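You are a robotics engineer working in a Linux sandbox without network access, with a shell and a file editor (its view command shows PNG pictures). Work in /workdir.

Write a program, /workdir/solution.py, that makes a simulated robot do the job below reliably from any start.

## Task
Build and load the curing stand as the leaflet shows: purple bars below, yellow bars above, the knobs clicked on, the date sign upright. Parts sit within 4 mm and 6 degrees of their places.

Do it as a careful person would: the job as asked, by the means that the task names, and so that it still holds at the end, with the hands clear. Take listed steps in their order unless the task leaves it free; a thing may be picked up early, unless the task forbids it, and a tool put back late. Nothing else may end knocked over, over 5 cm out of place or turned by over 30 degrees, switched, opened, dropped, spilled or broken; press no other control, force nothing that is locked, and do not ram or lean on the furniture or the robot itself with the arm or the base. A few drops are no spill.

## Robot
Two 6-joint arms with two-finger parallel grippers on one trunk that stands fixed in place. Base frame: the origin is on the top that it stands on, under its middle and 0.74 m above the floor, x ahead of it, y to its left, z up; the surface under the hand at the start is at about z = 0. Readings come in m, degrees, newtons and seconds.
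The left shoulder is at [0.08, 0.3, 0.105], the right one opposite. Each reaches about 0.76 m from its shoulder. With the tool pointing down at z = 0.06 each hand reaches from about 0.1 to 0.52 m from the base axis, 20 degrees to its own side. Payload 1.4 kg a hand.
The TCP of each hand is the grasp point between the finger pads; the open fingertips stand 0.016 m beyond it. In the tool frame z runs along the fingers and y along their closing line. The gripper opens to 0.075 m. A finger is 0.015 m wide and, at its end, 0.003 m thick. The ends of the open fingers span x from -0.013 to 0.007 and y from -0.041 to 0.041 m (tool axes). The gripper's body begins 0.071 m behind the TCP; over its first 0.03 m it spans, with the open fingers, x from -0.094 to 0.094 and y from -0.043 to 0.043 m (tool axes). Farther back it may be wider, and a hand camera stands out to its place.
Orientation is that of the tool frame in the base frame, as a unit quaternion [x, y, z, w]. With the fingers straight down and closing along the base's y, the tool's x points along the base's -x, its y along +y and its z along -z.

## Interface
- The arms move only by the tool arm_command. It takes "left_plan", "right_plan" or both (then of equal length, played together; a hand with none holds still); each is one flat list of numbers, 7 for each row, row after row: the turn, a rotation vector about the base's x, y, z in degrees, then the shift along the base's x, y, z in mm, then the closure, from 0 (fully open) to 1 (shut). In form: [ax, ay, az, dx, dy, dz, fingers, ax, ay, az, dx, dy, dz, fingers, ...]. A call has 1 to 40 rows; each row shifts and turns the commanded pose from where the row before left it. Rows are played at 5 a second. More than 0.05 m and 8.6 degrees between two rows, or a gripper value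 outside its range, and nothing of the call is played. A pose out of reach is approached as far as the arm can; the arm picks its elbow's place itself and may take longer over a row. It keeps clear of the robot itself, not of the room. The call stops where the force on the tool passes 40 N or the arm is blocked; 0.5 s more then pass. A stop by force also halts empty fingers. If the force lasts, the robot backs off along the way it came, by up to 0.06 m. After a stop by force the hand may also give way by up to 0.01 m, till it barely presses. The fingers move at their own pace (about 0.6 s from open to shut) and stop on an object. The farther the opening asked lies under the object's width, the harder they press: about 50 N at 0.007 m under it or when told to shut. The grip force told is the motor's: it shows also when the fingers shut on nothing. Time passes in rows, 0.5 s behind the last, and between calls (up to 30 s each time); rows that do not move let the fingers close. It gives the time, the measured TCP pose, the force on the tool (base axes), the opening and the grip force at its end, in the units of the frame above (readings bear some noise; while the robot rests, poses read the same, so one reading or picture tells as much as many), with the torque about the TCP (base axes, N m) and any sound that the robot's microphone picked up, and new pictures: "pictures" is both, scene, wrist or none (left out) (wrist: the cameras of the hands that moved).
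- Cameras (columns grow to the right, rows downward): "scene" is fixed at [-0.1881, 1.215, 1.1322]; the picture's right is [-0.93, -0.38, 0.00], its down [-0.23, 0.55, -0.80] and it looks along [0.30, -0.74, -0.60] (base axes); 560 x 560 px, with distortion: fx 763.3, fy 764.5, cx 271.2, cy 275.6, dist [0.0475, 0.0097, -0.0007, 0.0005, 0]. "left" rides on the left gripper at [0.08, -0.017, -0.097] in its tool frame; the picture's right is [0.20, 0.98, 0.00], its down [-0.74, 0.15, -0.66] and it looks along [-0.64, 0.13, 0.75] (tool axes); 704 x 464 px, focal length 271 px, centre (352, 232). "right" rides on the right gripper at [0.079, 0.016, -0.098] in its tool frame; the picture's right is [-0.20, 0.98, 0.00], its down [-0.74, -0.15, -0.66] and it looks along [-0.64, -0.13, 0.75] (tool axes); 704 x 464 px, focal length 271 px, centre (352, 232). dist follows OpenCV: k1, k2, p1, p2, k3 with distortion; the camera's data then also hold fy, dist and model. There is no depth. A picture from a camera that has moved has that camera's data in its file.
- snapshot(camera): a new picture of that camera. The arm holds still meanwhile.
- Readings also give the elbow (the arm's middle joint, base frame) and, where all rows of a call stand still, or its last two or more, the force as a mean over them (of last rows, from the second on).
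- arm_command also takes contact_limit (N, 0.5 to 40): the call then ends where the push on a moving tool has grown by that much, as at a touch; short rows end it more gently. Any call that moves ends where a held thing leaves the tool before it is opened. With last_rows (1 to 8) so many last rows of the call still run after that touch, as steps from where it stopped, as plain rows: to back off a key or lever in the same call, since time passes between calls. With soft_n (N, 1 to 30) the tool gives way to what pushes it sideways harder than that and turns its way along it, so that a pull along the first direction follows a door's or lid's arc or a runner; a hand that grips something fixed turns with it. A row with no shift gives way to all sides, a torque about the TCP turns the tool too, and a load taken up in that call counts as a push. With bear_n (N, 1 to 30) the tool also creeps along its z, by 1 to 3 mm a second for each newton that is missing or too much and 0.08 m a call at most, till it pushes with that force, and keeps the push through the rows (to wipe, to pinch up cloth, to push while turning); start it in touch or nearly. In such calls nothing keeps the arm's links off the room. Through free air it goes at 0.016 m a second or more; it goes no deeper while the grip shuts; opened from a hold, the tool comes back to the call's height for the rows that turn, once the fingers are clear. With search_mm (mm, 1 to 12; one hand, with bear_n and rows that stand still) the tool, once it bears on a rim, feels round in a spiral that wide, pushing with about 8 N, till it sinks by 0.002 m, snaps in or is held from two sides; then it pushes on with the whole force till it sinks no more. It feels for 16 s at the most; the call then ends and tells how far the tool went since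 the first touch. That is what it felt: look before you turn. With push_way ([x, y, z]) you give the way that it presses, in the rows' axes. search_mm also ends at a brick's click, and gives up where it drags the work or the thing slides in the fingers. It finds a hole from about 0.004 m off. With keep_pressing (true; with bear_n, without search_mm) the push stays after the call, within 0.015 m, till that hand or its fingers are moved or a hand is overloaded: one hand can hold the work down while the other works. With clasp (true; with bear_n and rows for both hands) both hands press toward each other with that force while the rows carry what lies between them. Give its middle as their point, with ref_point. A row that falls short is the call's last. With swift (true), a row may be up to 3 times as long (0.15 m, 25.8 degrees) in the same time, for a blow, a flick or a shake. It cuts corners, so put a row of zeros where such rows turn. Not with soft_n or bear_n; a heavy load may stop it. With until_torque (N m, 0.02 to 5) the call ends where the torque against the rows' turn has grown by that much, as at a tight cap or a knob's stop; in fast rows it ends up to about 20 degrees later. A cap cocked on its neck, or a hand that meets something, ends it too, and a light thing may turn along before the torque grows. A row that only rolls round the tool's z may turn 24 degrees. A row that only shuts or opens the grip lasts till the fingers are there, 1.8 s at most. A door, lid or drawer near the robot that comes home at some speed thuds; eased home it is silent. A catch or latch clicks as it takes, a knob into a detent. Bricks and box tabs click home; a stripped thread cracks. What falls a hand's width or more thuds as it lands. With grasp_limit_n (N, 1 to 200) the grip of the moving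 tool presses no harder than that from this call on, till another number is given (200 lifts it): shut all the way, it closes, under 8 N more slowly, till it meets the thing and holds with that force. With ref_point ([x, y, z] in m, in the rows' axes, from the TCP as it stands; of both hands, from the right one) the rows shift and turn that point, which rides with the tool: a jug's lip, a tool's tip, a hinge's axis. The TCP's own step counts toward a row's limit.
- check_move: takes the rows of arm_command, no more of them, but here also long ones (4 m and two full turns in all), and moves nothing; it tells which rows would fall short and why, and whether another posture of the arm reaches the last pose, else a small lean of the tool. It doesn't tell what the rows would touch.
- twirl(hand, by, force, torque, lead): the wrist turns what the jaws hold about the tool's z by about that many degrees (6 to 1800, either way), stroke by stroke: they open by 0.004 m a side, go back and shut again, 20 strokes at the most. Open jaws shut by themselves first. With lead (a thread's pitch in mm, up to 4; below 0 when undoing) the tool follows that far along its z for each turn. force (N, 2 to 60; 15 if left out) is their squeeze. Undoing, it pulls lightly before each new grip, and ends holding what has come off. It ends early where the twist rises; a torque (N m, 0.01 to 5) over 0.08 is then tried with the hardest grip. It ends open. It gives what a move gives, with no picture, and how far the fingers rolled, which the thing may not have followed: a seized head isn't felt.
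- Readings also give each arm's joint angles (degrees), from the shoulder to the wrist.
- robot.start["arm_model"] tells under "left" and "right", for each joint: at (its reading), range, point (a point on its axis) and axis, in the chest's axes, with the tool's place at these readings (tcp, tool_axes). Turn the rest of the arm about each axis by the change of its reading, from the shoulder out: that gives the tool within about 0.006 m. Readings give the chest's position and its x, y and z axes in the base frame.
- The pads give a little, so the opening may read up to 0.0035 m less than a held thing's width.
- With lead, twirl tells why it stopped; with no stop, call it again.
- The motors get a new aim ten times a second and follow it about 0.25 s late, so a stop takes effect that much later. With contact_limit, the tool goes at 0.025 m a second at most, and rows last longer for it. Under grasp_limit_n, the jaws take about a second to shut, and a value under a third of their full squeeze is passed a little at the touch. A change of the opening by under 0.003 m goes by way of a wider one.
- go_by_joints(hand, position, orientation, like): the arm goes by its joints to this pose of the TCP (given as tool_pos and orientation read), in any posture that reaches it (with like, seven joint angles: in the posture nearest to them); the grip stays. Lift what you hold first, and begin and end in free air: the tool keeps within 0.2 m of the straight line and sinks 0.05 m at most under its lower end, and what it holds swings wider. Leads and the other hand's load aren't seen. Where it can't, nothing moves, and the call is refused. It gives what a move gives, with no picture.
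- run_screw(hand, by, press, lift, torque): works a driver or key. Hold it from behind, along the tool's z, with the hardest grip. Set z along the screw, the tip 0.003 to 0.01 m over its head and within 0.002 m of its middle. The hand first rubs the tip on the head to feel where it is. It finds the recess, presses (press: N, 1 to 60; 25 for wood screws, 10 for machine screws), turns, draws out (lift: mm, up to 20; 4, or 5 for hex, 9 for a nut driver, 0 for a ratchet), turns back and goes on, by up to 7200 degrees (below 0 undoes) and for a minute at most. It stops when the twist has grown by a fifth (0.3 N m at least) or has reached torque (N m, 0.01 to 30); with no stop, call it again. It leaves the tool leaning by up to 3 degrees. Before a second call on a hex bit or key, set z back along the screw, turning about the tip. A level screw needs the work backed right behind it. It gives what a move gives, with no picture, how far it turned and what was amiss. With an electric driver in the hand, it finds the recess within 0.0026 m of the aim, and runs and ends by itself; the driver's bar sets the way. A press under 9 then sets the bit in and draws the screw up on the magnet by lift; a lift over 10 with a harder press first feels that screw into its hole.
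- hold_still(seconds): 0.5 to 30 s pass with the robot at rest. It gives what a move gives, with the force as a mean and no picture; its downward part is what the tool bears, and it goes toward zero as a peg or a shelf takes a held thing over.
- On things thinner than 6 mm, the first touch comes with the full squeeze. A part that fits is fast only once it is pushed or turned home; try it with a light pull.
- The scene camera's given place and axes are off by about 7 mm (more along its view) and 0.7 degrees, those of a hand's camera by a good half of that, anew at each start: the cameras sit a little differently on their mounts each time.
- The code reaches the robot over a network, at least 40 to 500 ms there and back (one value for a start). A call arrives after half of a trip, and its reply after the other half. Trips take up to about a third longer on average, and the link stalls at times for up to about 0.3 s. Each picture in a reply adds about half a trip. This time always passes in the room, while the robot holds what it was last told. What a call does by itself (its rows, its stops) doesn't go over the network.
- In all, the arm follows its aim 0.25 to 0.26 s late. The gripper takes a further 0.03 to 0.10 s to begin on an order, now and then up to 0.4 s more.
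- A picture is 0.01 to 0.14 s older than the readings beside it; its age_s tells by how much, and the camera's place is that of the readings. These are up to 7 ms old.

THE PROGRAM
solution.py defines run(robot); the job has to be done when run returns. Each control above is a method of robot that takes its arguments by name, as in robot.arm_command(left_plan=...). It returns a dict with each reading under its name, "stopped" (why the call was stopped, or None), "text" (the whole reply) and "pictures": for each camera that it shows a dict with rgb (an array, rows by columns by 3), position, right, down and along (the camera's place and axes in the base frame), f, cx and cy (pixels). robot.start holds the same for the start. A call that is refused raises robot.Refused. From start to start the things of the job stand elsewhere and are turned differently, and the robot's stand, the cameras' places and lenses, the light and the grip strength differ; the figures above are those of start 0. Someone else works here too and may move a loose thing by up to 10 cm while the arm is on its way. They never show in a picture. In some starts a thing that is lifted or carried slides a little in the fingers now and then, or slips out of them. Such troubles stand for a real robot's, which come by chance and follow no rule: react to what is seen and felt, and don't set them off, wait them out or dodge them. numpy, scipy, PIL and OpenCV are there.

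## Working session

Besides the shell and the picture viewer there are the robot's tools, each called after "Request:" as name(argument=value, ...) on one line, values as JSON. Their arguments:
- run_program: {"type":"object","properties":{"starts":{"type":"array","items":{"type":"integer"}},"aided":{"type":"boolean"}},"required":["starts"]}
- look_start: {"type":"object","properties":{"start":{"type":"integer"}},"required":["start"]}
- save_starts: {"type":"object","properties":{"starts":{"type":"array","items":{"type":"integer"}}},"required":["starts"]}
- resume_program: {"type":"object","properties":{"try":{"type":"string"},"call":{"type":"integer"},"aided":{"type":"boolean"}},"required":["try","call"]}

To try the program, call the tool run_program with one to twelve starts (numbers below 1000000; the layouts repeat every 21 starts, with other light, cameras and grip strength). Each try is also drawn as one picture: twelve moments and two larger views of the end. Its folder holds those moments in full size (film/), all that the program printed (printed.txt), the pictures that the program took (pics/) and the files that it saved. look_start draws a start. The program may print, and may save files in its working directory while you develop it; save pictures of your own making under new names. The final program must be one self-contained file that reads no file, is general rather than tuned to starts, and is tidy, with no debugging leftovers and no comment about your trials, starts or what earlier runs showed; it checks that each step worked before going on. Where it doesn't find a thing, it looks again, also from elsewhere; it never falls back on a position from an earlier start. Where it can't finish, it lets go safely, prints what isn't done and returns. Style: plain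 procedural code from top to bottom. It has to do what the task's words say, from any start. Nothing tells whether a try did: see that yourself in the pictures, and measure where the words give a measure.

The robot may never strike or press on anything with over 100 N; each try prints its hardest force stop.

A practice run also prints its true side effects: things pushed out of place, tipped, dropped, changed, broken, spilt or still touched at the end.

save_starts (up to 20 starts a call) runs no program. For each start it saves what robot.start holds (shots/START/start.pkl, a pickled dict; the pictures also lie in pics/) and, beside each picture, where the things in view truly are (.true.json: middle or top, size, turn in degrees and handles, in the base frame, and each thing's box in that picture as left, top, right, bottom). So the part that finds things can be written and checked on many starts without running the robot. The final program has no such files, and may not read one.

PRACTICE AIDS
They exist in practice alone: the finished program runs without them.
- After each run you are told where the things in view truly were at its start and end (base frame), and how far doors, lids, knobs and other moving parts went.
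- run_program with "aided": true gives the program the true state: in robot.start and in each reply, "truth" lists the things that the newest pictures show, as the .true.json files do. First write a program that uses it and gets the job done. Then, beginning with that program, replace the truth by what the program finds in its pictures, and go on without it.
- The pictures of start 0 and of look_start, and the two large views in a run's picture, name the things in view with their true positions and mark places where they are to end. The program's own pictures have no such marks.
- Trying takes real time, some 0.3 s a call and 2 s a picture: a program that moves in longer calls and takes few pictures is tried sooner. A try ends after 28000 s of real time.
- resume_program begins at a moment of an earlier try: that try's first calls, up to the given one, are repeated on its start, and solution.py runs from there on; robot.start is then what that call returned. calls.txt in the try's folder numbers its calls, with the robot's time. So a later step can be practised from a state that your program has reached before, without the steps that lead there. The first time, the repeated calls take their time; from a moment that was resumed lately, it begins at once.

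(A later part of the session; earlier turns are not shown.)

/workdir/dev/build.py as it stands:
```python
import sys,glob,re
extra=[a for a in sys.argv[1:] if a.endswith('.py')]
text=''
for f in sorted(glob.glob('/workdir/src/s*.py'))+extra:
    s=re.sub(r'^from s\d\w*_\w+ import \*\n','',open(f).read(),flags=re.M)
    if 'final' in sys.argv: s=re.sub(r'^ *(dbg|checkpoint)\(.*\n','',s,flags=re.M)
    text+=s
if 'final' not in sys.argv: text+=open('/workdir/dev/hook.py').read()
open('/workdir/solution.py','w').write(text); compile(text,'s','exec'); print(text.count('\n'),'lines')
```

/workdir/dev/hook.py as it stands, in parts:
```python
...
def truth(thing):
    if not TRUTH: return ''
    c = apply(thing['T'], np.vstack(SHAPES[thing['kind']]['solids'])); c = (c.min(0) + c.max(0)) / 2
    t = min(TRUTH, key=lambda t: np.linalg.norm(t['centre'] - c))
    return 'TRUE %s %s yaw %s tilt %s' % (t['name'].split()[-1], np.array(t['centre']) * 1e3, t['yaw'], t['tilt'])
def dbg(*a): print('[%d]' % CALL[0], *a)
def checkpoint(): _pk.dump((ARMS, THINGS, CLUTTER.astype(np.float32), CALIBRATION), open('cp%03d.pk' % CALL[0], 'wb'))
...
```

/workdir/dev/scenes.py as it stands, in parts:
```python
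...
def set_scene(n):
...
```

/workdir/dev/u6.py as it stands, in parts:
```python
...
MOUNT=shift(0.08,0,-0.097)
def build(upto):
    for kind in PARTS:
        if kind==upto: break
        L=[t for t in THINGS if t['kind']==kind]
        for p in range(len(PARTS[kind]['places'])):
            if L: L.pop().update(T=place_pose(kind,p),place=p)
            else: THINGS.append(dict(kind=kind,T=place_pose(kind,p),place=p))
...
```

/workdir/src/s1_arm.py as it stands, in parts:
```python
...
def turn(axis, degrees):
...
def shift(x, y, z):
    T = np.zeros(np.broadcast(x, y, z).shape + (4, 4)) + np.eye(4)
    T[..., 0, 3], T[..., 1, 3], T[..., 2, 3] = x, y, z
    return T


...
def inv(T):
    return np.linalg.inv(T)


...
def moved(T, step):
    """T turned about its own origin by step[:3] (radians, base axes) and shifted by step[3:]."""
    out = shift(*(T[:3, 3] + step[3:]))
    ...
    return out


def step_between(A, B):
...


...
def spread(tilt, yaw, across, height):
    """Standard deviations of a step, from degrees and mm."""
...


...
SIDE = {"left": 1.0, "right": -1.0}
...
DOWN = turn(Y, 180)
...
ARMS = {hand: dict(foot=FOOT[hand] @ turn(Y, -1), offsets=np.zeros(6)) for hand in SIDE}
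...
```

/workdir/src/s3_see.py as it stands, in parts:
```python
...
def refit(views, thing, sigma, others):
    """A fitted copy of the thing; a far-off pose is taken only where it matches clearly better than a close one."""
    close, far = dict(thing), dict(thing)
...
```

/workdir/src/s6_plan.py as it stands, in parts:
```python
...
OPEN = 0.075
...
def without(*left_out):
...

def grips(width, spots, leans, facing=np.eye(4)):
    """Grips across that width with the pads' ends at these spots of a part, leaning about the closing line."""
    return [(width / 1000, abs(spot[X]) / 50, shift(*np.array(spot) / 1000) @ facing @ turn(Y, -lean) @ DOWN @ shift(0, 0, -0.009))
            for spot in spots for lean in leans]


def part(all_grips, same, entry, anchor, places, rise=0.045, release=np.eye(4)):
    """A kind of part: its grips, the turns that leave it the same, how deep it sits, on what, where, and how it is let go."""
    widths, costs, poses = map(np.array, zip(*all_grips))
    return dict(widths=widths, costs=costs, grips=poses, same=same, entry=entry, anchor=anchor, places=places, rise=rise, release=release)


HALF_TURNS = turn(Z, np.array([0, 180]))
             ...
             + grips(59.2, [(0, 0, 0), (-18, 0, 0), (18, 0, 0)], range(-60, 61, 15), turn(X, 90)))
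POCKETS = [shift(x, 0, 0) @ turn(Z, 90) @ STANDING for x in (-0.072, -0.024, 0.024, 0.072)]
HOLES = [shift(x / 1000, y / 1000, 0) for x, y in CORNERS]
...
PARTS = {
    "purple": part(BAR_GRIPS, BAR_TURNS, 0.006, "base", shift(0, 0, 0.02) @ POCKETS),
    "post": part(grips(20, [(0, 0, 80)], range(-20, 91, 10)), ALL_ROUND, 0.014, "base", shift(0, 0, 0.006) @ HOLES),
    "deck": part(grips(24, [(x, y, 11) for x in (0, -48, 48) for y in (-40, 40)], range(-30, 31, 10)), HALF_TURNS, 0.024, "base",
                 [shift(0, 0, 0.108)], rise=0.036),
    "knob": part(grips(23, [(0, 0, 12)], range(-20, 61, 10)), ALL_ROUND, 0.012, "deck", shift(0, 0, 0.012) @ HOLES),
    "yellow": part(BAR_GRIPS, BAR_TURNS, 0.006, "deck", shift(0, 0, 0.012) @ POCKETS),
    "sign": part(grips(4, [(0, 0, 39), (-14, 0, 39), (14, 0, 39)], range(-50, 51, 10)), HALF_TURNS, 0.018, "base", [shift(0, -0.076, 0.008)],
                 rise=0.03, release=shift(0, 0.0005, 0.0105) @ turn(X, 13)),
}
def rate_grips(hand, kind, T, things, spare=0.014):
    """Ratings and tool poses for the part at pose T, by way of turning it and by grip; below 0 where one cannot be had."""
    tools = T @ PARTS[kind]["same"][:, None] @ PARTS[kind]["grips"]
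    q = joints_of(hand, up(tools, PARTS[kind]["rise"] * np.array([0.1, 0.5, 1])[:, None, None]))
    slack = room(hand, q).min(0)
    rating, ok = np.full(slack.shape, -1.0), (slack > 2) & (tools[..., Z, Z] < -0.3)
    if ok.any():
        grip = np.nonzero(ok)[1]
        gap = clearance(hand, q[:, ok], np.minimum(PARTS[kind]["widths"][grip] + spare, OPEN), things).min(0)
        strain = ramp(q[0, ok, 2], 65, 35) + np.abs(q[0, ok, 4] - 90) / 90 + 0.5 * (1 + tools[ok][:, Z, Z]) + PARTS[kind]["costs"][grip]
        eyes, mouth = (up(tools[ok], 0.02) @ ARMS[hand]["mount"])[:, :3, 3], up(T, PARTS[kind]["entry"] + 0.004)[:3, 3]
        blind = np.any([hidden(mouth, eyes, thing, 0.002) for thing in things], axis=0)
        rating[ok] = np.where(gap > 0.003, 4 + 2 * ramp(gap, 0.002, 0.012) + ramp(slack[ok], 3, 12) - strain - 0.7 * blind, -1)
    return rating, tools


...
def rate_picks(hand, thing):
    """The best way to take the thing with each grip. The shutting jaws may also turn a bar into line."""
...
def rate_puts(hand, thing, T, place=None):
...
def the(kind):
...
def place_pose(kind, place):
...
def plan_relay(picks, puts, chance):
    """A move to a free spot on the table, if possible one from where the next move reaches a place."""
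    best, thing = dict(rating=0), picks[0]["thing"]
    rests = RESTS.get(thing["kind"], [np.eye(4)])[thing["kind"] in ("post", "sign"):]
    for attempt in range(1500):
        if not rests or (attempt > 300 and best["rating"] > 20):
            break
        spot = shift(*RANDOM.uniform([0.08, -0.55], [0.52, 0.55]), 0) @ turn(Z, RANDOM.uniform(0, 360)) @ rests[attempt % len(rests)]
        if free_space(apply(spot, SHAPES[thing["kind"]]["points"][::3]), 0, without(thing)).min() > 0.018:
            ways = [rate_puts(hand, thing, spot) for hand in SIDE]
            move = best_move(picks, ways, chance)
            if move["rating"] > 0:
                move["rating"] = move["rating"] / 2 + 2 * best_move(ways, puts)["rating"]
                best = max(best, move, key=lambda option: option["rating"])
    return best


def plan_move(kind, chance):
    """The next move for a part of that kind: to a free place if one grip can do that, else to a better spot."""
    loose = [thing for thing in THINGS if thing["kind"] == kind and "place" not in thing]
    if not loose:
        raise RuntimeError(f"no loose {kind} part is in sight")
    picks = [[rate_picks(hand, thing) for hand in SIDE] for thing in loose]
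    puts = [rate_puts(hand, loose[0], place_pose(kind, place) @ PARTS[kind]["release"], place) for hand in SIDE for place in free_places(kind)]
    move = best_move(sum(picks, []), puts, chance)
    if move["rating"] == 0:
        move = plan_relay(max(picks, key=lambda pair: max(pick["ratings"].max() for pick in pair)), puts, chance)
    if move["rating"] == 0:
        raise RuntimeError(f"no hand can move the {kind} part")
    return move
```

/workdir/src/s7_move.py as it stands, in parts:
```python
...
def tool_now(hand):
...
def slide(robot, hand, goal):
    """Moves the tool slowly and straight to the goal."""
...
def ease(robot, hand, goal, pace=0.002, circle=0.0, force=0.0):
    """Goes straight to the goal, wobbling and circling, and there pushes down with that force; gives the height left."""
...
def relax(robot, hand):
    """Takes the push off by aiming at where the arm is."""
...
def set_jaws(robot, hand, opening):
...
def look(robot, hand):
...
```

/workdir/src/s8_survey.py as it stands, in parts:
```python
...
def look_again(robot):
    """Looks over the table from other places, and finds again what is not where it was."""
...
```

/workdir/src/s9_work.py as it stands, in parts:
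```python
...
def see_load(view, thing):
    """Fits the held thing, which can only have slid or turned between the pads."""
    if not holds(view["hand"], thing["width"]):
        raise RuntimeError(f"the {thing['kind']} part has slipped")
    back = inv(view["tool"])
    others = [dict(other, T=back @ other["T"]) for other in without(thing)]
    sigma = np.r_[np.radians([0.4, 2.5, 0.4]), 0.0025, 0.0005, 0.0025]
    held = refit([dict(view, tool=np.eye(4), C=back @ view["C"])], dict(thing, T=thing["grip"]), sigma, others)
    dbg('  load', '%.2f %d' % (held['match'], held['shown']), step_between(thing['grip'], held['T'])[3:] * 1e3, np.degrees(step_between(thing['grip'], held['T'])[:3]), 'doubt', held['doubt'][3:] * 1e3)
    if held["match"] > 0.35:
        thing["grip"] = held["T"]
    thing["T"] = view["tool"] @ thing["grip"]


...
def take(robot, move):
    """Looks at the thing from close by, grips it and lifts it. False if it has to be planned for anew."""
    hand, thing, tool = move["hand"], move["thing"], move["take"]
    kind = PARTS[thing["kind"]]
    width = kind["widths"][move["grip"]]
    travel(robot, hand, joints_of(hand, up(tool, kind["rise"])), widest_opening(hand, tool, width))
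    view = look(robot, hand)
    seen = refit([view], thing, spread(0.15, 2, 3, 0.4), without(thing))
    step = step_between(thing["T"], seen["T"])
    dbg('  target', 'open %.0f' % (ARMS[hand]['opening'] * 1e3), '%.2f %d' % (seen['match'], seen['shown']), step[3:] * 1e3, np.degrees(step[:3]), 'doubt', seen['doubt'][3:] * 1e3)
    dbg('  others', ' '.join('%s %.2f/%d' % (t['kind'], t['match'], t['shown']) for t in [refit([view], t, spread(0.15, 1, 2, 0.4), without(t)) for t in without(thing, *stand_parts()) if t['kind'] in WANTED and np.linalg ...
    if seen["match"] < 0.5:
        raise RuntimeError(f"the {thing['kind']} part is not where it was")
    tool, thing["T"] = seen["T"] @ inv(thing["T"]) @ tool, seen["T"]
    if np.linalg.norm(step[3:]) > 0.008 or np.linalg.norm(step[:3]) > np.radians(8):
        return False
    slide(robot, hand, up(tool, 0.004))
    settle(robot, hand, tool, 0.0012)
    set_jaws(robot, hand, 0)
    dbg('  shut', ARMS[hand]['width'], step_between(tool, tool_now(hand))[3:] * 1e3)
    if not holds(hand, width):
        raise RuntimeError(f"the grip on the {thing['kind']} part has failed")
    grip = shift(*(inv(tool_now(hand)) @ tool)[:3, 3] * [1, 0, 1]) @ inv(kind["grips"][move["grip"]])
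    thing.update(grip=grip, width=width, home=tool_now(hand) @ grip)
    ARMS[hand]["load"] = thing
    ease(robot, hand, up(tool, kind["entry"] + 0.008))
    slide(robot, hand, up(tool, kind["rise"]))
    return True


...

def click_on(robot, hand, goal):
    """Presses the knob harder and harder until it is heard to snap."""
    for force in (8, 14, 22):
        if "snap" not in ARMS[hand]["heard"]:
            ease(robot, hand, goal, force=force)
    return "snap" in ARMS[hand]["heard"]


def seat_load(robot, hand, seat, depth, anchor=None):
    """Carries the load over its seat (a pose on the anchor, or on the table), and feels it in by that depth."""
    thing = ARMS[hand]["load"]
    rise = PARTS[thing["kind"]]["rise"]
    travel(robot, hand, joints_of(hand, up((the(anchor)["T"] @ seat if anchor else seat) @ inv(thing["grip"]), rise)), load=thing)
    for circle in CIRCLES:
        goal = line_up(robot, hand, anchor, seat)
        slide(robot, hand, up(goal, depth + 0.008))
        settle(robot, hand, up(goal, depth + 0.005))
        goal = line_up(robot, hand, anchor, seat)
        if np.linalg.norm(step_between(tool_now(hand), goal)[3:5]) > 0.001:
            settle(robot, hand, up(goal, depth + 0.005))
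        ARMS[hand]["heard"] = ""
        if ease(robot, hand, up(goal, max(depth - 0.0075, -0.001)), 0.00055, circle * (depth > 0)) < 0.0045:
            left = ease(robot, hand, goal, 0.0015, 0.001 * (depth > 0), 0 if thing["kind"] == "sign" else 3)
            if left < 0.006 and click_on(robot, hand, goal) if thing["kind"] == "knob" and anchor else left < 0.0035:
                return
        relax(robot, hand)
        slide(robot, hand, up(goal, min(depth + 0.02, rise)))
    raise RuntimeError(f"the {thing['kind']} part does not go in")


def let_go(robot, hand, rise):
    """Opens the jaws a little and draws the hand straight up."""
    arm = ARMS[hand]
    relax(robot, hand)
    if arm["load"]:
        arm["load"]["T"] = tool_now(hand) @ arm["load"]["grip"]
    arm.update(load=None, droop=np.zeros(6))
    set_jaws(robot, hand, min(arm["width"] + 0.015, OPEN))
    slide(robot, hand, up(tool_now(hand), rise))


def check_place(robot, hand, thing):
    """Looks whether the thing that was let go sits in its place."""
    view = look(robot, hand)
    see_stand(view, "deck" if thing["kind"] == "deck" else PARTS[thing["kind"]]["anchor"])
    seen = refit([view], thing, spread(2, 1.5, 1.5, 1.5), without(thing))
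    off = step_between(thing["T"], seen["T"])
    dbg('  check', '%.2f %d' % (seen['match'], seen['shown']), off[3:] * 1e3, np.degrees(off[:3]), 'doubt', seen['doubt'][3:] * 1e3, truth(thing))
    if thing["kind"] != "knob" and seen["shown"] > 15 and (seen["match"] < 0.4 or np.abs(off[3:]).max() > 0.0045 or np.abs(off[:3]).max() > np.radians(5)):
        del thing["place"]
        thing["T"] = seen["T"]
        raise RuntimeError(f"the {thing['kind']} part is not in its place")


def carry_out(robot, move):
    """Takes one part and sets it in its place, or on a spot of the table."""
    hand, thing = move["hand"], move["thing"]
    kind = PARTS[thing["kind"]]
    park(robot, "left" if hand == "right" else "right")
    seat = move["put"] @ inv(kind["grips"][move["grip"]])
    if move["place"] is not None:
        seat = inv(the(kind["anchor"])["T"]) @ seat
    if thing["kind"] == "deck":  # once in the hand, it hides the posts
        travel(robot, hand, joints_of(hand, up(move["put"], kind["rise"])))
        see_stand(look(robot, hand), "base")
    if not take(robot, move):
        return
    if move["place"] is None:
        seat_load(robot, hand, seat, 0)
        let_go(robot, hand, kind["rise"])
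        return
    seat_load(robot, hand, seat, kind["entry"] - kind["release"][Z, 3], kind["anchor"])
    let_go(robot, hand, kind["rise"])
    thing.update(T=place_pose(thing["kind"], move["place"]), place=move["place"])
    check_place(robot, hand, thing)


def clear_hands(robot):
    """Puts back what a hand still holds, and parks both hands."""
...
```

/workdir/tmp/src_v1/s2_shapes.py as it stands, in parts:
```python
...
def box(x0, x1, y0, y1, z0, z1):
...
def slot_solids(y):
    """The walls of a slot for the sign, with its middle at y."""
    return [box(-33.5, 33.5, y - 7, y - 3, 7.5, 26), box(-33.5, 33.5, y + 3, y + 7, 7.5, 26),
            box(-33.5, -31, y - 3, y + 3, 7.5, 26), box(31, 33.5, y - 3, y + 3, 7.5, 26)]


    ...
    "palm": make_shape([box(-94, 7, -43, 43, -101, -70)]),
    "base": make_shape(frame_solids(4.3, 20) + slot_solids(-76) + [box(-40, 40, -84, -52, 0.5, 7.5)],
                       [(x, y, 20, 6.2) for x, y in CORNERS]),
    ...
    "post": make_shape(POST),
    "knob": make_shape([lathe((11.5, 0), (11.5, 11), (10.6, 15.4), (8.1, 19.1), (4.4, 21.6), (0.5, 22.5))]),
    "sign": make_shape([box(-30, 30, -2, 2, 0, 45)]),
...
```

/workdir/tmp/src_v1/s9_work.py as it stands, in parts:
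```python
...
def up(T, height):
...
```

```bash
cd /workdir/src; python - <<'E'
import re
def sub(f,a,b,n=1):
    s=open(f).read(); assert s.count(a)>=1,(f,a); open(f,'w').write(s.replace(a,b))
sub('s2_shapes.py','''    return [box(-33.5, 33.5, y - 7, y - 3, 7.5, 26), box(-33.5, 33.5, y + 3, y + 7, 7.5, 26),
            box(-33.5, -31, y - 3, y + 3, 7.5, 26), box(31, 33.5, y - 3, y + 3, 7.5, 26)]''',
'''    return [solid for s in (1, -1) for solid in
            (box(-34, 34, y + s * 2.75, y + s * 7.75, 8, 20), box(s * 31, s * 34, y - 2.75, y + 2.75, 8, 20))]''')
sub('s2_shapes.py','slot_solids(-76) + [box(-40, 40, -84, -52, 0.5, 7.5)]','slot_solids(-74) + [box(-40, 40, -84, -52, 0.5, 8)]')
sub('s2_shapes.py','(11.5, 11), (10.6, 15.4), (8.1, 19.1), (4.4, 21.6), (0.5, 22.5)','(11.5, 14), (10.8, 17), (8.8, 19.6), (5.8, 21.5), (3, 22.4), (0.4, 22.7)')
sub('s6_plan.py','''HALF_TURNS, 0.018, "base", [shift(0, -0.076, 0.008)],
                 rise=0.03, release=shift(0, 0.0005, 0.0105) @ turn(X, 13)),''','''HALF_TURNS, 0.012, "base", [shift(0, -0.074, 0.008)],
                 rise=0.03, release=shift(0, 0.0003, 0.005) @ turn(X, 11)),''')
sub('s6_plan.py','"deck", shift(0, 0, 0.012) @ HOLES)','"deck", shift(0, 0, 0.0124) @ HOLES)')
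E
cd ../dev; (python t_j.py 0 > ../tmp/j0.txt & python t_j.py 1 > ../tmp/j1.txt; wait); cat ../tmp/j0.txt ../tmp/j1.txt; cat u6.py
```

```text
006_start2 [0.32 0.18] 3s deck l5:13.3; sign l5:13.1
007_start22 [ 0.32 -0.12] 3s deck r8:13.5; knob l7:10.9; sign l6:12.9
007_start25 [0.32 0.2 ] 3s deck l1:13.0; sign l5:12.3
007_start29 [0.31 0.18] 3s deck l2:13.5; yellow l4:9.4; sign l6:13.0
6 [ 0.31 -0.13] 3s deck r12:13.6; yellow r6:9.9; sign l6:12.9
9 [ 0.33 -0.21] 2s deck r10:13.1; yellow r21:6.7; sign l18:10.4
12 [ 0.3  -0.23] 2s deck r10:13.1; sign r5:11.9
14 [ 0.32 -0.  ] 2s deck r6:13.0; sign l5:13.1
16 [0.32 0.09] 2s deck l13:13.3; sign l5:13.1
18 [0.28 0.12] 4s purple l15:10.2; deck l5:13.6; yellow relay[ 0.61 -0.11]32; sign l5:13.1
007_start21 [ 0.25 -0.06] 3s purple r21:8.8; deck r8:13.3; sign X[0.49 0.24]
007_start24 [0.18 0.03] 5s deck l4:13.8; yellow l5:10.1 relay[ 0.59 -0.13]29; sign l6:12.8
007_start26 [ 0.31 -0.12] 13s deck r8:13.5; yellow X[ 0.27 -0.54]; sign l6:12.8
007_start32 [0.23 0.33] 4s deck l4:12.8; yellow l21:7.3 relay[ 0.19 -0.08]32; sign X[0.28 0.71]
7 [ 0.33 -0.08] 2s deck r6:13.3; sign l6:12.9
10 [0.29 0.18] 3s deck l2:13.2; sign l5:13.1
13 [ 0.3  -0.03] 2s deck r12:13.6; sign l18:10.7
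15 [ 0.29 -0.21] 2s deck r9:13.1; yellow r5:9.8; sign r7:12.1
17 [0.31 0.18] 3s deck l5:13.5; sign l5:13.1
19 [0.31 0.28] 2s purple l9:10.6; deck l3:13.1; yellow l18:10.4; sign l6:12.9
from scenes import *
MOUNT=shift(0.08,0,-0.097)
def build(upto):
    for kind in PARTS:
        if kind==upto: break
        L=[t for t in THINGS if t['kind']==kind]
        for p in range(len(PARTS[kind]['places'])):
            if L: L.pop().update(T=place_pose(kind,p),place=p)
            else: THINGS.append(dict(kind=kind,T=place_pose(kind,p),place=p))
def why(kind,T,thing,top=2):
    for h in SIDE:
        tools=(T@PARTS[kind]['same'][:,None]@PARTS[kind]['grips']).reshape(-1,4,4)
        q=joints_of(h,up(tools,PARTS[kind]["rise"]*np.array([.1,.5,1])[:,None])); s=room(h,q); k=np.argsort(-s.min(0))[:top]
        for i in k:
            if s[:,i].max()>-50: print('   ',h,i%len(PARTS[kind]['grips']),'slack',s[:,i],'read',read_joints(h,q[0,i]).round(),read_joints(h,q[2,i]).round(),'gap',clearance(h,np.nan_to_num(q[:,i]),min(OPEN,PARTS[kind]['widths'][i%len(PARTS[kind]['grips'])]+.014),obstacles(h,thing))*1e3)
if __name__=='__main__':
  for n,kind in (('007_start32','deck'),(19,'deck'),('007_start32','sign'),(9,'sign'),(13,'sign'),('007_start21','sign')):
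    set_scene(n); build(kind); t=the(kind)
    for h in SIDE: ARMS[h].setdefault('mount',MOUNT)
    print(n,kind,'pick',t['T'][:2,3],[rate_picks(h,t)['ratings'].max().round(1) for h in SIDE],'put',[rate_puts(h,t,place_pose(kind,0)@PARTS[kind]['release'])['ratings'].max().round(1) for h in SIDE], place_pose(kind,0)[:2,3])
    why(kind,place_pose(kind,0)@PARTS[kind]['release'],t)
  for n,xy in ((9,(.62,-.39)),('007_start32',(.58,.14)),('007_start26',(.27,-.54))):
    set_scene(n); build('yellow'); t=min([t for t in THINGS if t['kind']=='yellow'],key=lambda t:np.linalg.norm(t['T'][:2,3]-xy))
    print(n,'yellow',t['T'][:2,3],np.degrees(np.arctan2(t['T'][1,0],t['T'][0,0]))); why('yellow',t['T'],t,3)
```

```bash
cd /workdir/dev; cat > u7.py <<'E'
from u6 import *
import s6_plan as P
for n in ('007_start21','007_start32',9,13):
    set_scene(n); build('sign'); t=the('sign'); b=the('base')['T']
    for h in SIDE: ARMS[h].setdefault('mount',MOUNT)
    print(n,'pick',t['T'][:2,3],np.degrees(np.arctan2(t['T'][1,0],t['T'][0,0])).round(),'slot',place_pose('sign',0)[:2,3],np.degrees(np.arctan2(b[1,0],b[0,0])).round())
    G=grips(4,[(0,0,39)],range(-60,61,10))+grips(60,[(0,0,38)],range(-80,81,10),turn(Z,90))
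    for tilt in (11,14,17,0):
        PARTS['sign']=part(G[:13] if tilt else G[13:],HALF_TURNS,.012,'base',[shift(0,-.074,.008)],rise=.03,release=shift(0,.0003,.005*(tilt>0))@turn(X,tilt))
        for h in SIDE:
            a=rate_picks(h,t)['ratings']; c=rate_puts(h,t,place_pose('sign',0)@PARTS['sign']['release'])['ratings']
            f=lambda r:' '.join('%d'%x if x>0 else '.' for x in r)
            if a.max()>0 or c.max()>0: print('  ',tilt,h,'pick',f(a),'| put',f(c))
E
python u7.py
```

```text
007_start21 pick [0.49 0.24] -79.0 slot [ 0.23 -0.13] -12.0
   11 left pick 5 6 6 6 6 6 6 6 6 6 6 6 5 | put . . . . . . . . . . . . .
   11 right pick . . . . . . . . . . . . . | put . . . . . . 6 6 5 . . . .
   14 left pick 5 6 6 6 6 6 6 6 6 6 6 6 5 | put . . . . . . . . . . 4 . .
   14 right pick . . . . . . . . . . . . . | put . . . . . 5 6 6 6 4 . . .
   17 left pick 5 6 6 6 6 6 6 6 6 6 6 6 5 | put . . . . . . . . . . 4 . .
   17 right pick . . . . . . . . . . . . . | put . . . . . 6 6 6 6 6 4 4 .
   0 left pick . . . . . . . . . 6 6 6 6 6 6 . . | put . . . . . . . . . . . . . . . . .
   0 right pick . . . . . . . . . . . . . . . . . | put . . 4 5 . . . . . . . . 5 6 5 . .
007_start32 pick [0.28 0.71] -80.0 slot [0.16 0.34] -96.0
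   11 left pick . . . . . . . 5 6 6 6 6 5 | put . . . . . . . . . . . . .
   14 left pick . . . . . . . 5 6 6 6 6 5 | put . . . . . 5 . . . . . . .
   17 left pick . . . . . . . 5 6 6 6 6 5 | put . . . . . 4 . . . . . . .
   0 left pick . . . . . . . . . 5 6 6 6 6 5 . . | put . . . . . . . . . . . . . . . . .
9 pick [0.48 0.02] -76.0 slot [ 0.25 -0.21] -88.0
   11 left pick . . . . . . . . 5 6 6 6 5 | put . . . . . . . . . . . . .
   11 right pick . . 5 6 5 . . . . . 4 5 5 | put . . . . . . 6 6 5 . . . .
   14 left pick . . . . . . . . 5 6 6 6 5 | put . . . . . . . . . 6 5 . .
   14 right pick . . 5 6 5 . . . . . 4 5 5 | put . . . . . 5 6 6 6 5 4 . .
   17 left pick . . . . . . . . 5 6 6 6 5 | put . . . . . . . . . 6 6 5 .
   17 right pick . . 5 6 5 . . . . . 4 5 5 | put . . . . . 6 6 6 6 6 5 5 .
   0 left pick . . . . . . . . . . 5 6 6 6 5 . . | put . . . . . . . . . . . . . . . . .
   0 right pick . . . . . . . . . . . 6 6 6 5 . . | put . . . . . . . . . . . . 5 6 5 . .
13 pick [0.4  0.18] -83.0 slot [ 0.37 -0.03] 90.0
   11 left pick 5 6 6 6 6 6 6 6 6 6 6 6 5 | put . . . . . . . . 3 . . . .
   11 right pick . . . . . . . . . . . 6 5 | put . . . . . . . . 5 . . . .
   14 left pick 5 6 6 6 6 6 6 6 6 6 6 6 5 | put . . . . . . . . . 4 . . .
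   14 right pick . . . . . . . . . . . 6 5 | put . . . . . . . . 5 4 . . .
   17 left pick 5 6 6 6 6 6 6 6 6 6 6 6 5 | put . . . . . . . . . 5 4 4 .
   17 right pick . . . . . . . . . . . 6 5 | put . . . . . . . . . 5 4 4 .
   0 left pick . . . . . . . . 6 6 6 6 6 6 5 . . | put . . . . . . . . . . . . . . . . .
   0 right pick . . . . . . . . . . . . . 5 5 . . | put . . . . . . . . . . . . . . . . .
```

```bash
cd /workdir/src; python - <<'E'
def sub(f,a,b,n=1):
    s=open(f).read(); assert s.count(a)==n,(f,a,s.count(a)); open(f,'w').write(s.replace(a,b))
f='s6_plan.py'
sub(f,'''def grips(width, spots, leans, facing=np.eye(4)):
    """Grips across that width with the pads' ends at these spots of a part, leaning about the closing line."""
    return [(width / 1000, abs(spot[X]) / 50, shift(*np.array(spot) / 1000) @ facing @ turn(Y, -lean) @ DOWN @ shift(0, 0, -0.009))
            for spot in spots for lean in leans]


def part(all_grips, same, entry, anchor, places, rise=0.045, release=np.eye(4)):
    """A kind of part: its grips, the turns that leave it the same, how deep it sits, on what, where, and how it is let go."""
    widths, costs, poses = map(np.array, zip(*all_grips))
    return dict(widths=widths, costs=costs, grips=poses, same=same, entry=entry, anchor=anchor, places=places, rise=rise, release=release)
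''','''def grips(width, spots, leans, facing=np.eye(4), slant=0):
    """Grips across that width with the pads' ends at these spots of a part, leaning about the closing line.

    With a slant, the part is let go as deep in the slot as it goes at that angle, and drops the rest.
    """
    release = shift(0, 0.0003, 0.012 - 0.00135 / np.tan(np.radians(slant))) @ turn(X, slant) if slant else np.eye(4)
    return [(width / 1000, abs(spot[X]) / 50 + slant / 6, release,
             shift(*np.array(spot) / 1000) @ facing @ turn(Y, -lean) @ DOWN @ shift(0, 0, -0.009)) for spot in spots for lean in leans]


def part(all_grips, same, entry, anchor, places, rise=0.045):
    """A kind of part: its grips, the turns that leave it the same, how deep it sits, on what, where, and how high it is lifted."""
    widths, costs, releases, poses = map(np.array, zip(*all_grips))
    return dict(widths=widths, costs=costs - costs.min(), releases=releases, grips=poses,
                same=same, entry=entry, anchor=anchor, places=places, rise=rise)
''')
sub(f,'''    "sign": part(grips(4, [(0, 0, 39), (-14, 0, 39), (14, 0, 39)], range(-50, 51, 10)), HALF_TURNS, 0.012, "base", [shift(0, -0.074, 0.008)],
                 rise=0.03, release=shift(0, 0.0003, 0.005) @ turn(X, 11)),''','''    "sign": part(SIGN_GRIPS, HALF_TURNS, 0.012, "base", [shift(0, -0.074, 0.008)], rise=0.03),''')
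sub(f,'''POCKETS = ''','''SIGN_GRIPS = [grip for slant in (11, 14, 17) for grip in grips(4, [(0, 0, 39), (-18, 0, 39), (18, 0, 39)], range(-40, 51, 10), slant=slant)]
POCKETS = ''')
sub(f,'''up(T, PARTS[kind]["entry"] + 0.004)[:3, 3]''','''up(T, PARTS[kind]["entry"] + 0.004).reshape(-1, 4, 4)[0, :3, 3]''')
sub(f,'''PARTS[kind]["release"], place)''','''PARTS[kind]["releases"], place)''')
sub(f,'''[thing["kind"] in ("post", "sign"):]''','''[thing["kind"] == "post":]''')
f='s9_work.py'
sub(f,'''    sigma = np.r_[np.radians([0.4, 2.5, 0.4]), 0.0025, 0.0005, 0.0025]
    held = refit([dict(view, tool=np.eye(4), C=back @ view["C"])], dict(thing, T=thing["grip"]), sigma, others)
    dbg('  load', '%.2f %d' % (held['match'], held['shown']), step_between(thing['grip'], held['T'])[3:] * 1e3, np.degrees(step_between(thing['grip'], held['T'])[:3]), 'doubt', held['doubt'][3:] * 1e3)
''','''    sigma = np.r_[np.radians([0.4, 2.5, 0.4]), 0.0012, 0.0005, 0.0012]
    held = refit([dict(view, tool=np.eye(4), C=back @ view["C"])], dict(thing, T=thing["taken"]), sigma, others)
    dbg('  load', '%.2f %d' % (held['match'], held['shown']), step_between(thing['taken'], held['T'])[3:] * 1e3, np.degrees(step_between(thing['taken'], held['T'])[:3]), 'doubt', held['doubt'][3:] * 1e3, truth(dict(thing, T=view['tool'] @ held['T'])))
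''')
sub(f,'thing.update(grip=grip, width','thing.update(grip=grip, taken=grip, width')
sub(f,'''def click_on(robot, hand, goal):
    """Presses the knob harder and harder until it is heard to snap."""
    for force in (8, 14, 22):
        if "snap" not in ARMS[hand]["heard"]:
            ease(robot, hand, goal, force=force)
    return "snap" in ARMS[hand]["heard"]
''','''def snapped(hand):
    return ARMS[hand]["heard"].rfind("snap") > ARMS[hand]["heard"].rfind("pop")


def open_jaws(robot, hand, by):
    relax(robot, hand)
    set_jaws(robot, hand, min(ARMS[hand]["width"] + by, OPEN))


def click_on(robot, hand, goal):
    """Presses the knob harder and harder until it snaps on and stays on when the jaws open."""
    for force in (0, 8, 14, 22):
        if force:
            ease(robot, hand, goal, force=force)
        if snapped(hand):
            open_jaws(robot, hand, 0.008)
            if snapped(hand):
                return True
            set_jaws(robot, hand, 0)
    return False
''')
sub(f,'''        if ease(robot, hand, up(goal, max(depth - 0.0075, -0.001)), 0.00055, circle * (depth > 0)) < 0.0045:
            left = ease(robot, hand, goal, 0.0015, 0.001 * (depth > 0), 0 if thing["kind"] == "sign" else 3)
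''','''        if ease(robot, hand, up(goal, max(depth - 0.0075, -0.001)), 0.00055, circle * (depth > 0)) < 0.0045:
            left = ease(robot, hand, goal, 0.0015, 0.001 * (depth > 0), 3)
''')
sub(f,'''    relax(robot, hand)
    if arm["load"]:
        arm["load"]["T"] = tool_now(hand) @ arm["load"]["grip"]
    arm.update(load=None, droop=np.zeros(6))
    set_jaws(robot, hand, min(arm["width"] + 0.015, OPEN))
    slide(robot, hand, up(tool_now(hand), rise))
''','''    if arm["load"]:
        arm["load"]["T"] = tool_now(hand) @ arm["load"]["grip"]
    arm.update(load=None, droop=np.zeros(6))
    if arm["opening"] == 0:
        open_jaws(robot, hand, 0.015)
    slide(robot, hand, up(tool_now(hand), rise))


def stand_upright(robot, hand, seat):
    """Lets the sign drop to the slot's floor between half-open jaws, and guides its top edge upright with them."""
    sign, slot = ARMS[hand]["load"], place_pose("sign", 0)
    pinched = the("base")["T"] @ seat @ shift(0, 0, 0.037)
    guide = moved(pinched, np.r_[np.radians(5) * slot[:3, X], up(slot, 0.042)[:3, 3] - pinched[:3, 3]]) @ shift(0, 0, -0.037) @ inv(sign["grip"])
    relax(robot, hand)
    for attempt in range(3):
        if attempt:
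            set_jaws(robot, hand, 0.018)
            slide(robot, hand, guide)
        set_jaws(robot, hand, 0.0085)
        ease(robot, hand, guide, 0.001)
        slide(robot, hand, up(guide, 0.02))
        seen = refit([look(robot, hand)], dict(sign, T=slot), spread(2, 0.5, 0.5, 0.7), without(sign))
        dbg('  upright', '%.2f %d' % (seen['match'], seen['shown']), (inv(slot) @ seen['T'])[:3, 3] * 1e3, np.degrees(step_between(np.eye(4), inv(slot) @ seen['T'])[:3]), truth(seen))
        if seen["T"][Z, Z] > np.cos(np.radians(4)):
            break
''')
sub(f,'''    seat_load(robot, hand, seat, kind["entry"] - kind["release"][Z, 3], kind["anchor"])
''','''    seat_load(robot, hand, seat, kind["entry"] - kind["releases"][move["grip"], Z, 3], kind["anchor"])
    if thing["kind"] == "sign":
        stand_upright(robot, hand, seat)
''')
E
cd ../dev; sed -i "s/PARTS\[kind\]\['release'\]/PARTS[kind]['releases']/g" u6.py; (python t_j.py 0 > ../tmp/j0.txt & python t_j.py 1 > ../tmp/j1.txt; wait); cat ../tmp/j0.txt ../tmp/j1.txt
```

```text
006_start2 [0.32 0.18] 3s deck l5:13.3; sign l4:13.1
007_start22 [ 0.32 -0.12] 3s deck r8:13.5; knob l7:10.9; sign l5:12.9
007_start25 [0.32 0.2 ] 3s deck l1:13.0; sign l4:12.3
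007_start29 [0.31 0.18] 3s deck l2:13.5; yellow l4:9.4; sign l5:13.0
6 [ 0.31 -0.13] 2s deck r12:13.6; yellow r6:9.9; sign l5:12.9
9 [ 0.33 -0.21] 2s deck r10:13.1; yellow r21:6.7; sign l37:12.0
12 [ 0.3  -0.23] 2s deck r10:13.1; sign l37:11.9
14 [ 0.32 -0.  ] 2s deck r6:13.0; sign l4:13.1
16 [0.32 0.09] 3s deck l13:13.3; sign l4:13.1
18 [0.28 0.12] 4s purple l15:10.2; deck l5:13.6; yellow relay[ 0.61 -0.11]32; sign l4:13.1
007_start21 [ 0.25 -0.06] 3s purple r21:8.8; deck r8:13.3; sign l38:10.1
007_start24 [0.18 0.03] 5s deck l4:13.8; yellow l5:10.1 relay[ 0.59 -0.13]29; sign l5:12.8
007_start26 [ 0.31 -0.12] 12s deck r8:13.5; yellow X[ 0.27 -0.54]; sign l5:12.8
007_start32 [0.23 0.33] 8s deck l4:12.8; yellow l21:7.3 relay[ 0.19 -0.08]32; sign relay[0.28 0.71]30 l54:11.7
7 [ 0.33 -0.08] 2s deck r6:13.3; sign l5:12.9
10 [0.29 0.18] 3s deck l2:13.2; sign l4:13.1
13 [ 0.3  -0.03] 2s deck r12:13.6; sign l16:10.9
15 [ 0.29 -0.21] 2s deck r9:13.1; yellow r5:9.8; sign r36:12.2
17 [0.31 0.18] 3s deck l5:13.5; sign l4:13.1
19 [0.31 0.28] 3s purple l9:10.6; deck l3:13.1; yellow l18:10.4; sign l5:12.9
```

```bash
cd /workdir/dev; cat > m_sign.py <<'E'

def go_on(robot):
    deck = dict(kind='deck', T=place_pose('deck', 0))
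    for k in range(5):
        checkpoint()
        try:
            move = plan_move('sign', 0 if k == 0 else 4)
            dbg('sign', move['hand'], 'grip', move['grip'], 'place', move['place'], '%.1f' % move['rating'], move['thing']['T'][:2, 3])
            carry_out(robot, move)
            the('sign').pop('place', None)
        except RuntimeError as trouble:
            print("Trouble:", trouble); clear_hands(robot); look_again(robot)
E
python build.py m_sign.py
```

```text
1477 lines
```

Request:
run_program(starts=[42,53,55,44], aided=true)

```text
start 42: the simulator could not run this start; take another

start 53: the program ran to its end; ended at 762 s after 220 calls; force stops 0; side effects: none; picture: runs/013_start53/film.png
truly, at the start (base frame, m): curing stand base middle [0.211, 0.331, 0.013], turned -96.0 degrees; slatted deck middle [0.398, 0.306, 0.009], turned -91.0 degrees; corner post middle [0.362, 0.096, 0.069], turned -104.0 degrees; corner post middle [0.349, 0.047, 0.069], turned -104.0 degrees; corner post middle [0.337, -0.001, 0.069], turned -104.0 degrees; corner post middle [0.324, -0.049, 0.069], turned -104.0 degrees; new lavender soap bar middle [0.138, 0.568, 0.03], turned -167.0 degrees; new lavender soap bar middle [0.242, 0.591, 0.03], turned -57.0 degrees; new lavender soap bar middle [-0.013, 0.522, 0.03], turned -80.0 degrees; new lavender soap bar middle [0.339, 0.562, 0.03], turned -99.0 degrees; new calendula soap bar middle [0.188, -0.076, 0.03], turned -21.0 degrees; new calendula soap bar middle [0.108, 0.085, 0.03], turned -27.0 degrees; new calendula soap bar middle [0.131, 0.003, 0.03], turned 14.0 degrees; new calendula soap bar middle [0.574, 0.139, 0.03], turned -121.0 degrees; date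 sign middle [0.28, 0.708, 0.031], turned -82.0 degrees; post knob middle [0.415, 0.526, 0.011], turned 123.0 degrees
truly, at the end (base frame, m): curing stand base middle [0.211, 0.331, 0.013], turned -96.0 degrees; slatted deck middle [0.398, 0.306, 0.009], turned -91.0 degrees; corner post middle [0.362, 0.096, 0.069], turned -104.0 degrees; corner post middle [0.349, 0.047, 0.069], turned -104.0 degrees; corner post middle [0.337, -0.001, 0.069], turned -104.0 degrees; corner post middle [0.324, -0.049, 0.069], turned -104.0 degrees; new lavender soap bar middle [0.138, 0.568, 0.03], turned -167.0 degrees; new lavender soap bar middle [0.242, 0.591, 0.03], turned -57.0 degrees; new lavender soap bar middle [-0.013, 0.522, 0.03], turned -80.0 degrees; new lavender soap bar middle [0.339, 0.562, 0.03], turned -99.0 degrees; new calendula soap bar middle [0.188, -0.076, 0.03], turned -21.0 degrees; new calendula soap bar middle [0.108, 0.085, 0.03], turned -27.0 degrees; new calendula soap bar middle [0.131, 0.003, 0.03], turned 14.0 degrees; new calendula soap bar middle [0.574, 0.139, 0.03], turned -121.0 degrees; date sign middle [0.124, 0.337, 0.012], turned -96.0 degrees; post knob middle [0.415, 0.526, 0.011], turned 123.0 degrees
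nd): the held thing left the tool; the commanded pose is now the measured one

                                                                                                                                                                                                                                                                                                                                                                                                                                                                                                                                                                                                                                                                                                                                                                                                                                                                                                                                                                                                                                                                                                                                                                                                                                                                                                                                                                                                                                                                                                                                                                                                                                                                                                                                                                                                                                                                                                                                                                                                                                                                                                                                                                                                                                                                                                                                                                                                                 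                                                                               real 959 s, cpu 49 s

start 55: the program ran to its end; ended at 810 s after 248 calls; force stops 0; side effects: none; picture: runs/013_start55/film.png
truly, at the start (base frame, m): curing stand base middle [0.313, -0.033, 0.013], turned 90.0 degrees; slatted deck middle [0.455, -0.12, 0.009], turned -90.0 degrees; corner post middle [0.4, -0.31, 0.069], turned -90.0 degrees; corner post middle [0.4, -0.36, 0.069], turned -90.0 degrees; corner post middle [0.4, -0.41, 0.069], turned -90.0 degrees; corner post middle [0.4, -0.46, 0.069], turned -90.0 degrees; new lavender soap bar middle [0.36, 0.296, 0.03], turned -165.0 degrees; new lavender soap bar middle [0.464, 0.126, 0.03], turned 82.0 degrees; new lavender soap bar middle [0.145, 0.08, 0.03], turned 93.0 degrees; new lavender soap bar middle [0.203, 0.231, 0.03], turned -23.0 degrees; new calendula soap bar middle [0.303, -0.515, 0.03], turned 134.0 degrees; new calendula soap bar middle [0.274, -0.333, 0.03], turned -55.0 degrees; new calendula soap bar middle [0.559, -0.233, 0.03], turned 67.0 degrees; new calendula soap bar middle [0.156, -0.418, 0.03], turned 86.0 degrees; date sign middle [0.4, 0.185, 0.031], turned -83.0 degrees; post knob middle [0.097, 0.165, 0.011], turned 166.0 degrees
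truly, at the end (base frame, m): curing stand base middle [0.31, -0.032, 0.013], turned 90.0 degrees; slatted deck middle [0.455, -0.12, 0.009], turned -90.0 degrees; corner post middle [0.4, -0.309, 0.069], turned -90.0 degrees; corner post middle [0.4, -0.36, 0.069], turned -90.0 degrees; corner post middle [0.4, -0.41, 0.069], turned -90.0 degrees; corner post middle [0.4, -0.46, 0.069], turned -90.0 degrees; new lavender soap bar middle [0.36, 0.296, 0.03], turned -165.0 degrees; new lavender soap bar middle [0.203, 0.231, 0.03], turned -23.0 degrees; new calendula soap bar middle [0.303, -0.515, 0.03], turned 134.0 degrees; new calendula soap bar middle [0.274, -0.333, 0.03], turned -55.0 degrees; new calendula soap bar middle [0.559, -0.233, 0.03], turned 67.0 degrees; new calendula soap bar middle [0.156, -0.418, 0.03], turned 86.0 degrees; date sign middle [0.371, -0.033, 0.031], turned -90.0 degrees; post knob middle [0.097, 0.165, 0.011], turned 166.0 degrees; post knob middle [0.327, 0.229, 0.011], turned 161.0 degrees; post knob middle [0.491, 0.241, 0.011], turned 23.0 degrees
 3.63 0.3 ] doubt [0.33 1.37 0.5 ] TRUE sign [371. -33.  31.] yaw -90.0 tilt 4
                                                                                                                                                                                                                                                                                                                                                                                                                                                                                                                                                                                                                                                                                                                                                                                                                                                                                                                                                                                                                                                                                                                                                                                                                                                            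                                                                                                                                                                                                                                                                                                                                                                                                                                                                                                                                                                                                                                                                                                                                                                                                                                                                                                                                                                                                                                                                                                                                                                                                                                    real 954 s, cpu 61 s

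start 44: the program ran to its end; ended at 558 s after 179 calls; force stops 0; side effects: none; picture: runs/013_start44/film.png
truly, at the start (base frame, m): curing stand base middle [0.301, 0.176, 0.013], turned -87.0 degrees; slatted deck middle [0.455, 0.18, 0.009], turned -90.0 degrees; corner post middle [0.409, -0.049, 0.069], turned -95.0 degrees; corner post middle [0.404, -0.099, 0.069], turned -95.0 degrees; corner post middle [0.4, -0.149, 0.069], turned -95.0 degrees; corner post middle [0.395, -0.199, 0.069], turned -95.0 degrees; new lavender soap bar middle [0.271, 0.372, 0.03], turned -9.0 degrees; new lavender soap bar middle [0.418, 0.393, 0.03], turned -127.0 degrees; new lavender soap bar middle [0.229, 0.437, 0.03], turned 13.0 degrees; new lavender soap bar middle [0.176, 0.538, 0.03], turned -109.0 degrees; new calendula soap bar middle [0.111, 0.038, 0.03], turned -5.0 degrees; new calendula soap bar middle [0.507, -0.025, 0.03], turned -83.0 degrees; new calendula soap bar middle [0.141, -0.131, 0.03], turned -24.0 degrees; new calendula soap bar middle [0.258, -0.159, 0.03], turned 117.0 degrees; date sign middle [0.328, 0.469, 0.031], turned -73.0 degrees; post knob middle [0.446, 0.558, 0.011], turned 133.0 degrees
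truly, at the end (base frame, m): curing stand base middle [0.3, 0.176, 0.013], turned -87.0 degrees; slatted deck middle [0.455, 0.18, 0.009], turned -90.0 degrees; corner post middle [0.409, -0.049, 0.069], turned -95.0 degrees; corner post middle [0.404, -0.099, 0.069], turned -95.0 degrees; corner post middle [0.4, -0.149, 0.069], turned -95.0 degrees; corner post middle [0.395, -0.199, 0.069], turned -95.0 degrees; new lavender soap bar middle [0.271, 0.372, 0.03], turned -9.0 degrees; new lavender soap bar middle [0.418, 0.393, 0.03], turned -127.0 degrees; new lavender soap bar middle [0.229, 0.437, 0.03], turned 13.0 degrees; new lavender soap bar middle [0.176, 0.538, 0.03], turned -109.0 degrees; new calendula soap bar middle [0.111, 0.038, 0.03], turned -5.0 degrees; new calendula soap bar middle [0.507, -0.025, 0.03], turned -83.0 degrees; new calendula soap bar middle [0.141, -0.131, 0.03], turned -24.0 degrees; new calendula soap bar middle [0.258, -0.159, 0.03], turned 117.0 degrees; date sign middle [0.24, 0.174, 0.031], turned -87.0 degrees; post knob middle [0.446, 0.558, 0.011], turned 133.0 degrees
0.17  0.18] doubt [0.53 0.92 0.85] TRUE sign [240. 174.  31.] yaw -87.0 tilt 0
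                                                                                                                                                                                                                                                                                                                                                                                                                                                                                                                                                                                                                                                                                                                                                                                                                                                                                                                                                                                                                                                                                                                                                                                                                                                                                                                                                                                                                                                                                                                                                                                                                                                                                                                                                                                                                                                                                                                                                                                                                                                                                                                                                                                                                                                                                                                                                                                                                                                                                                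real 706 s, cpu 49 s
```

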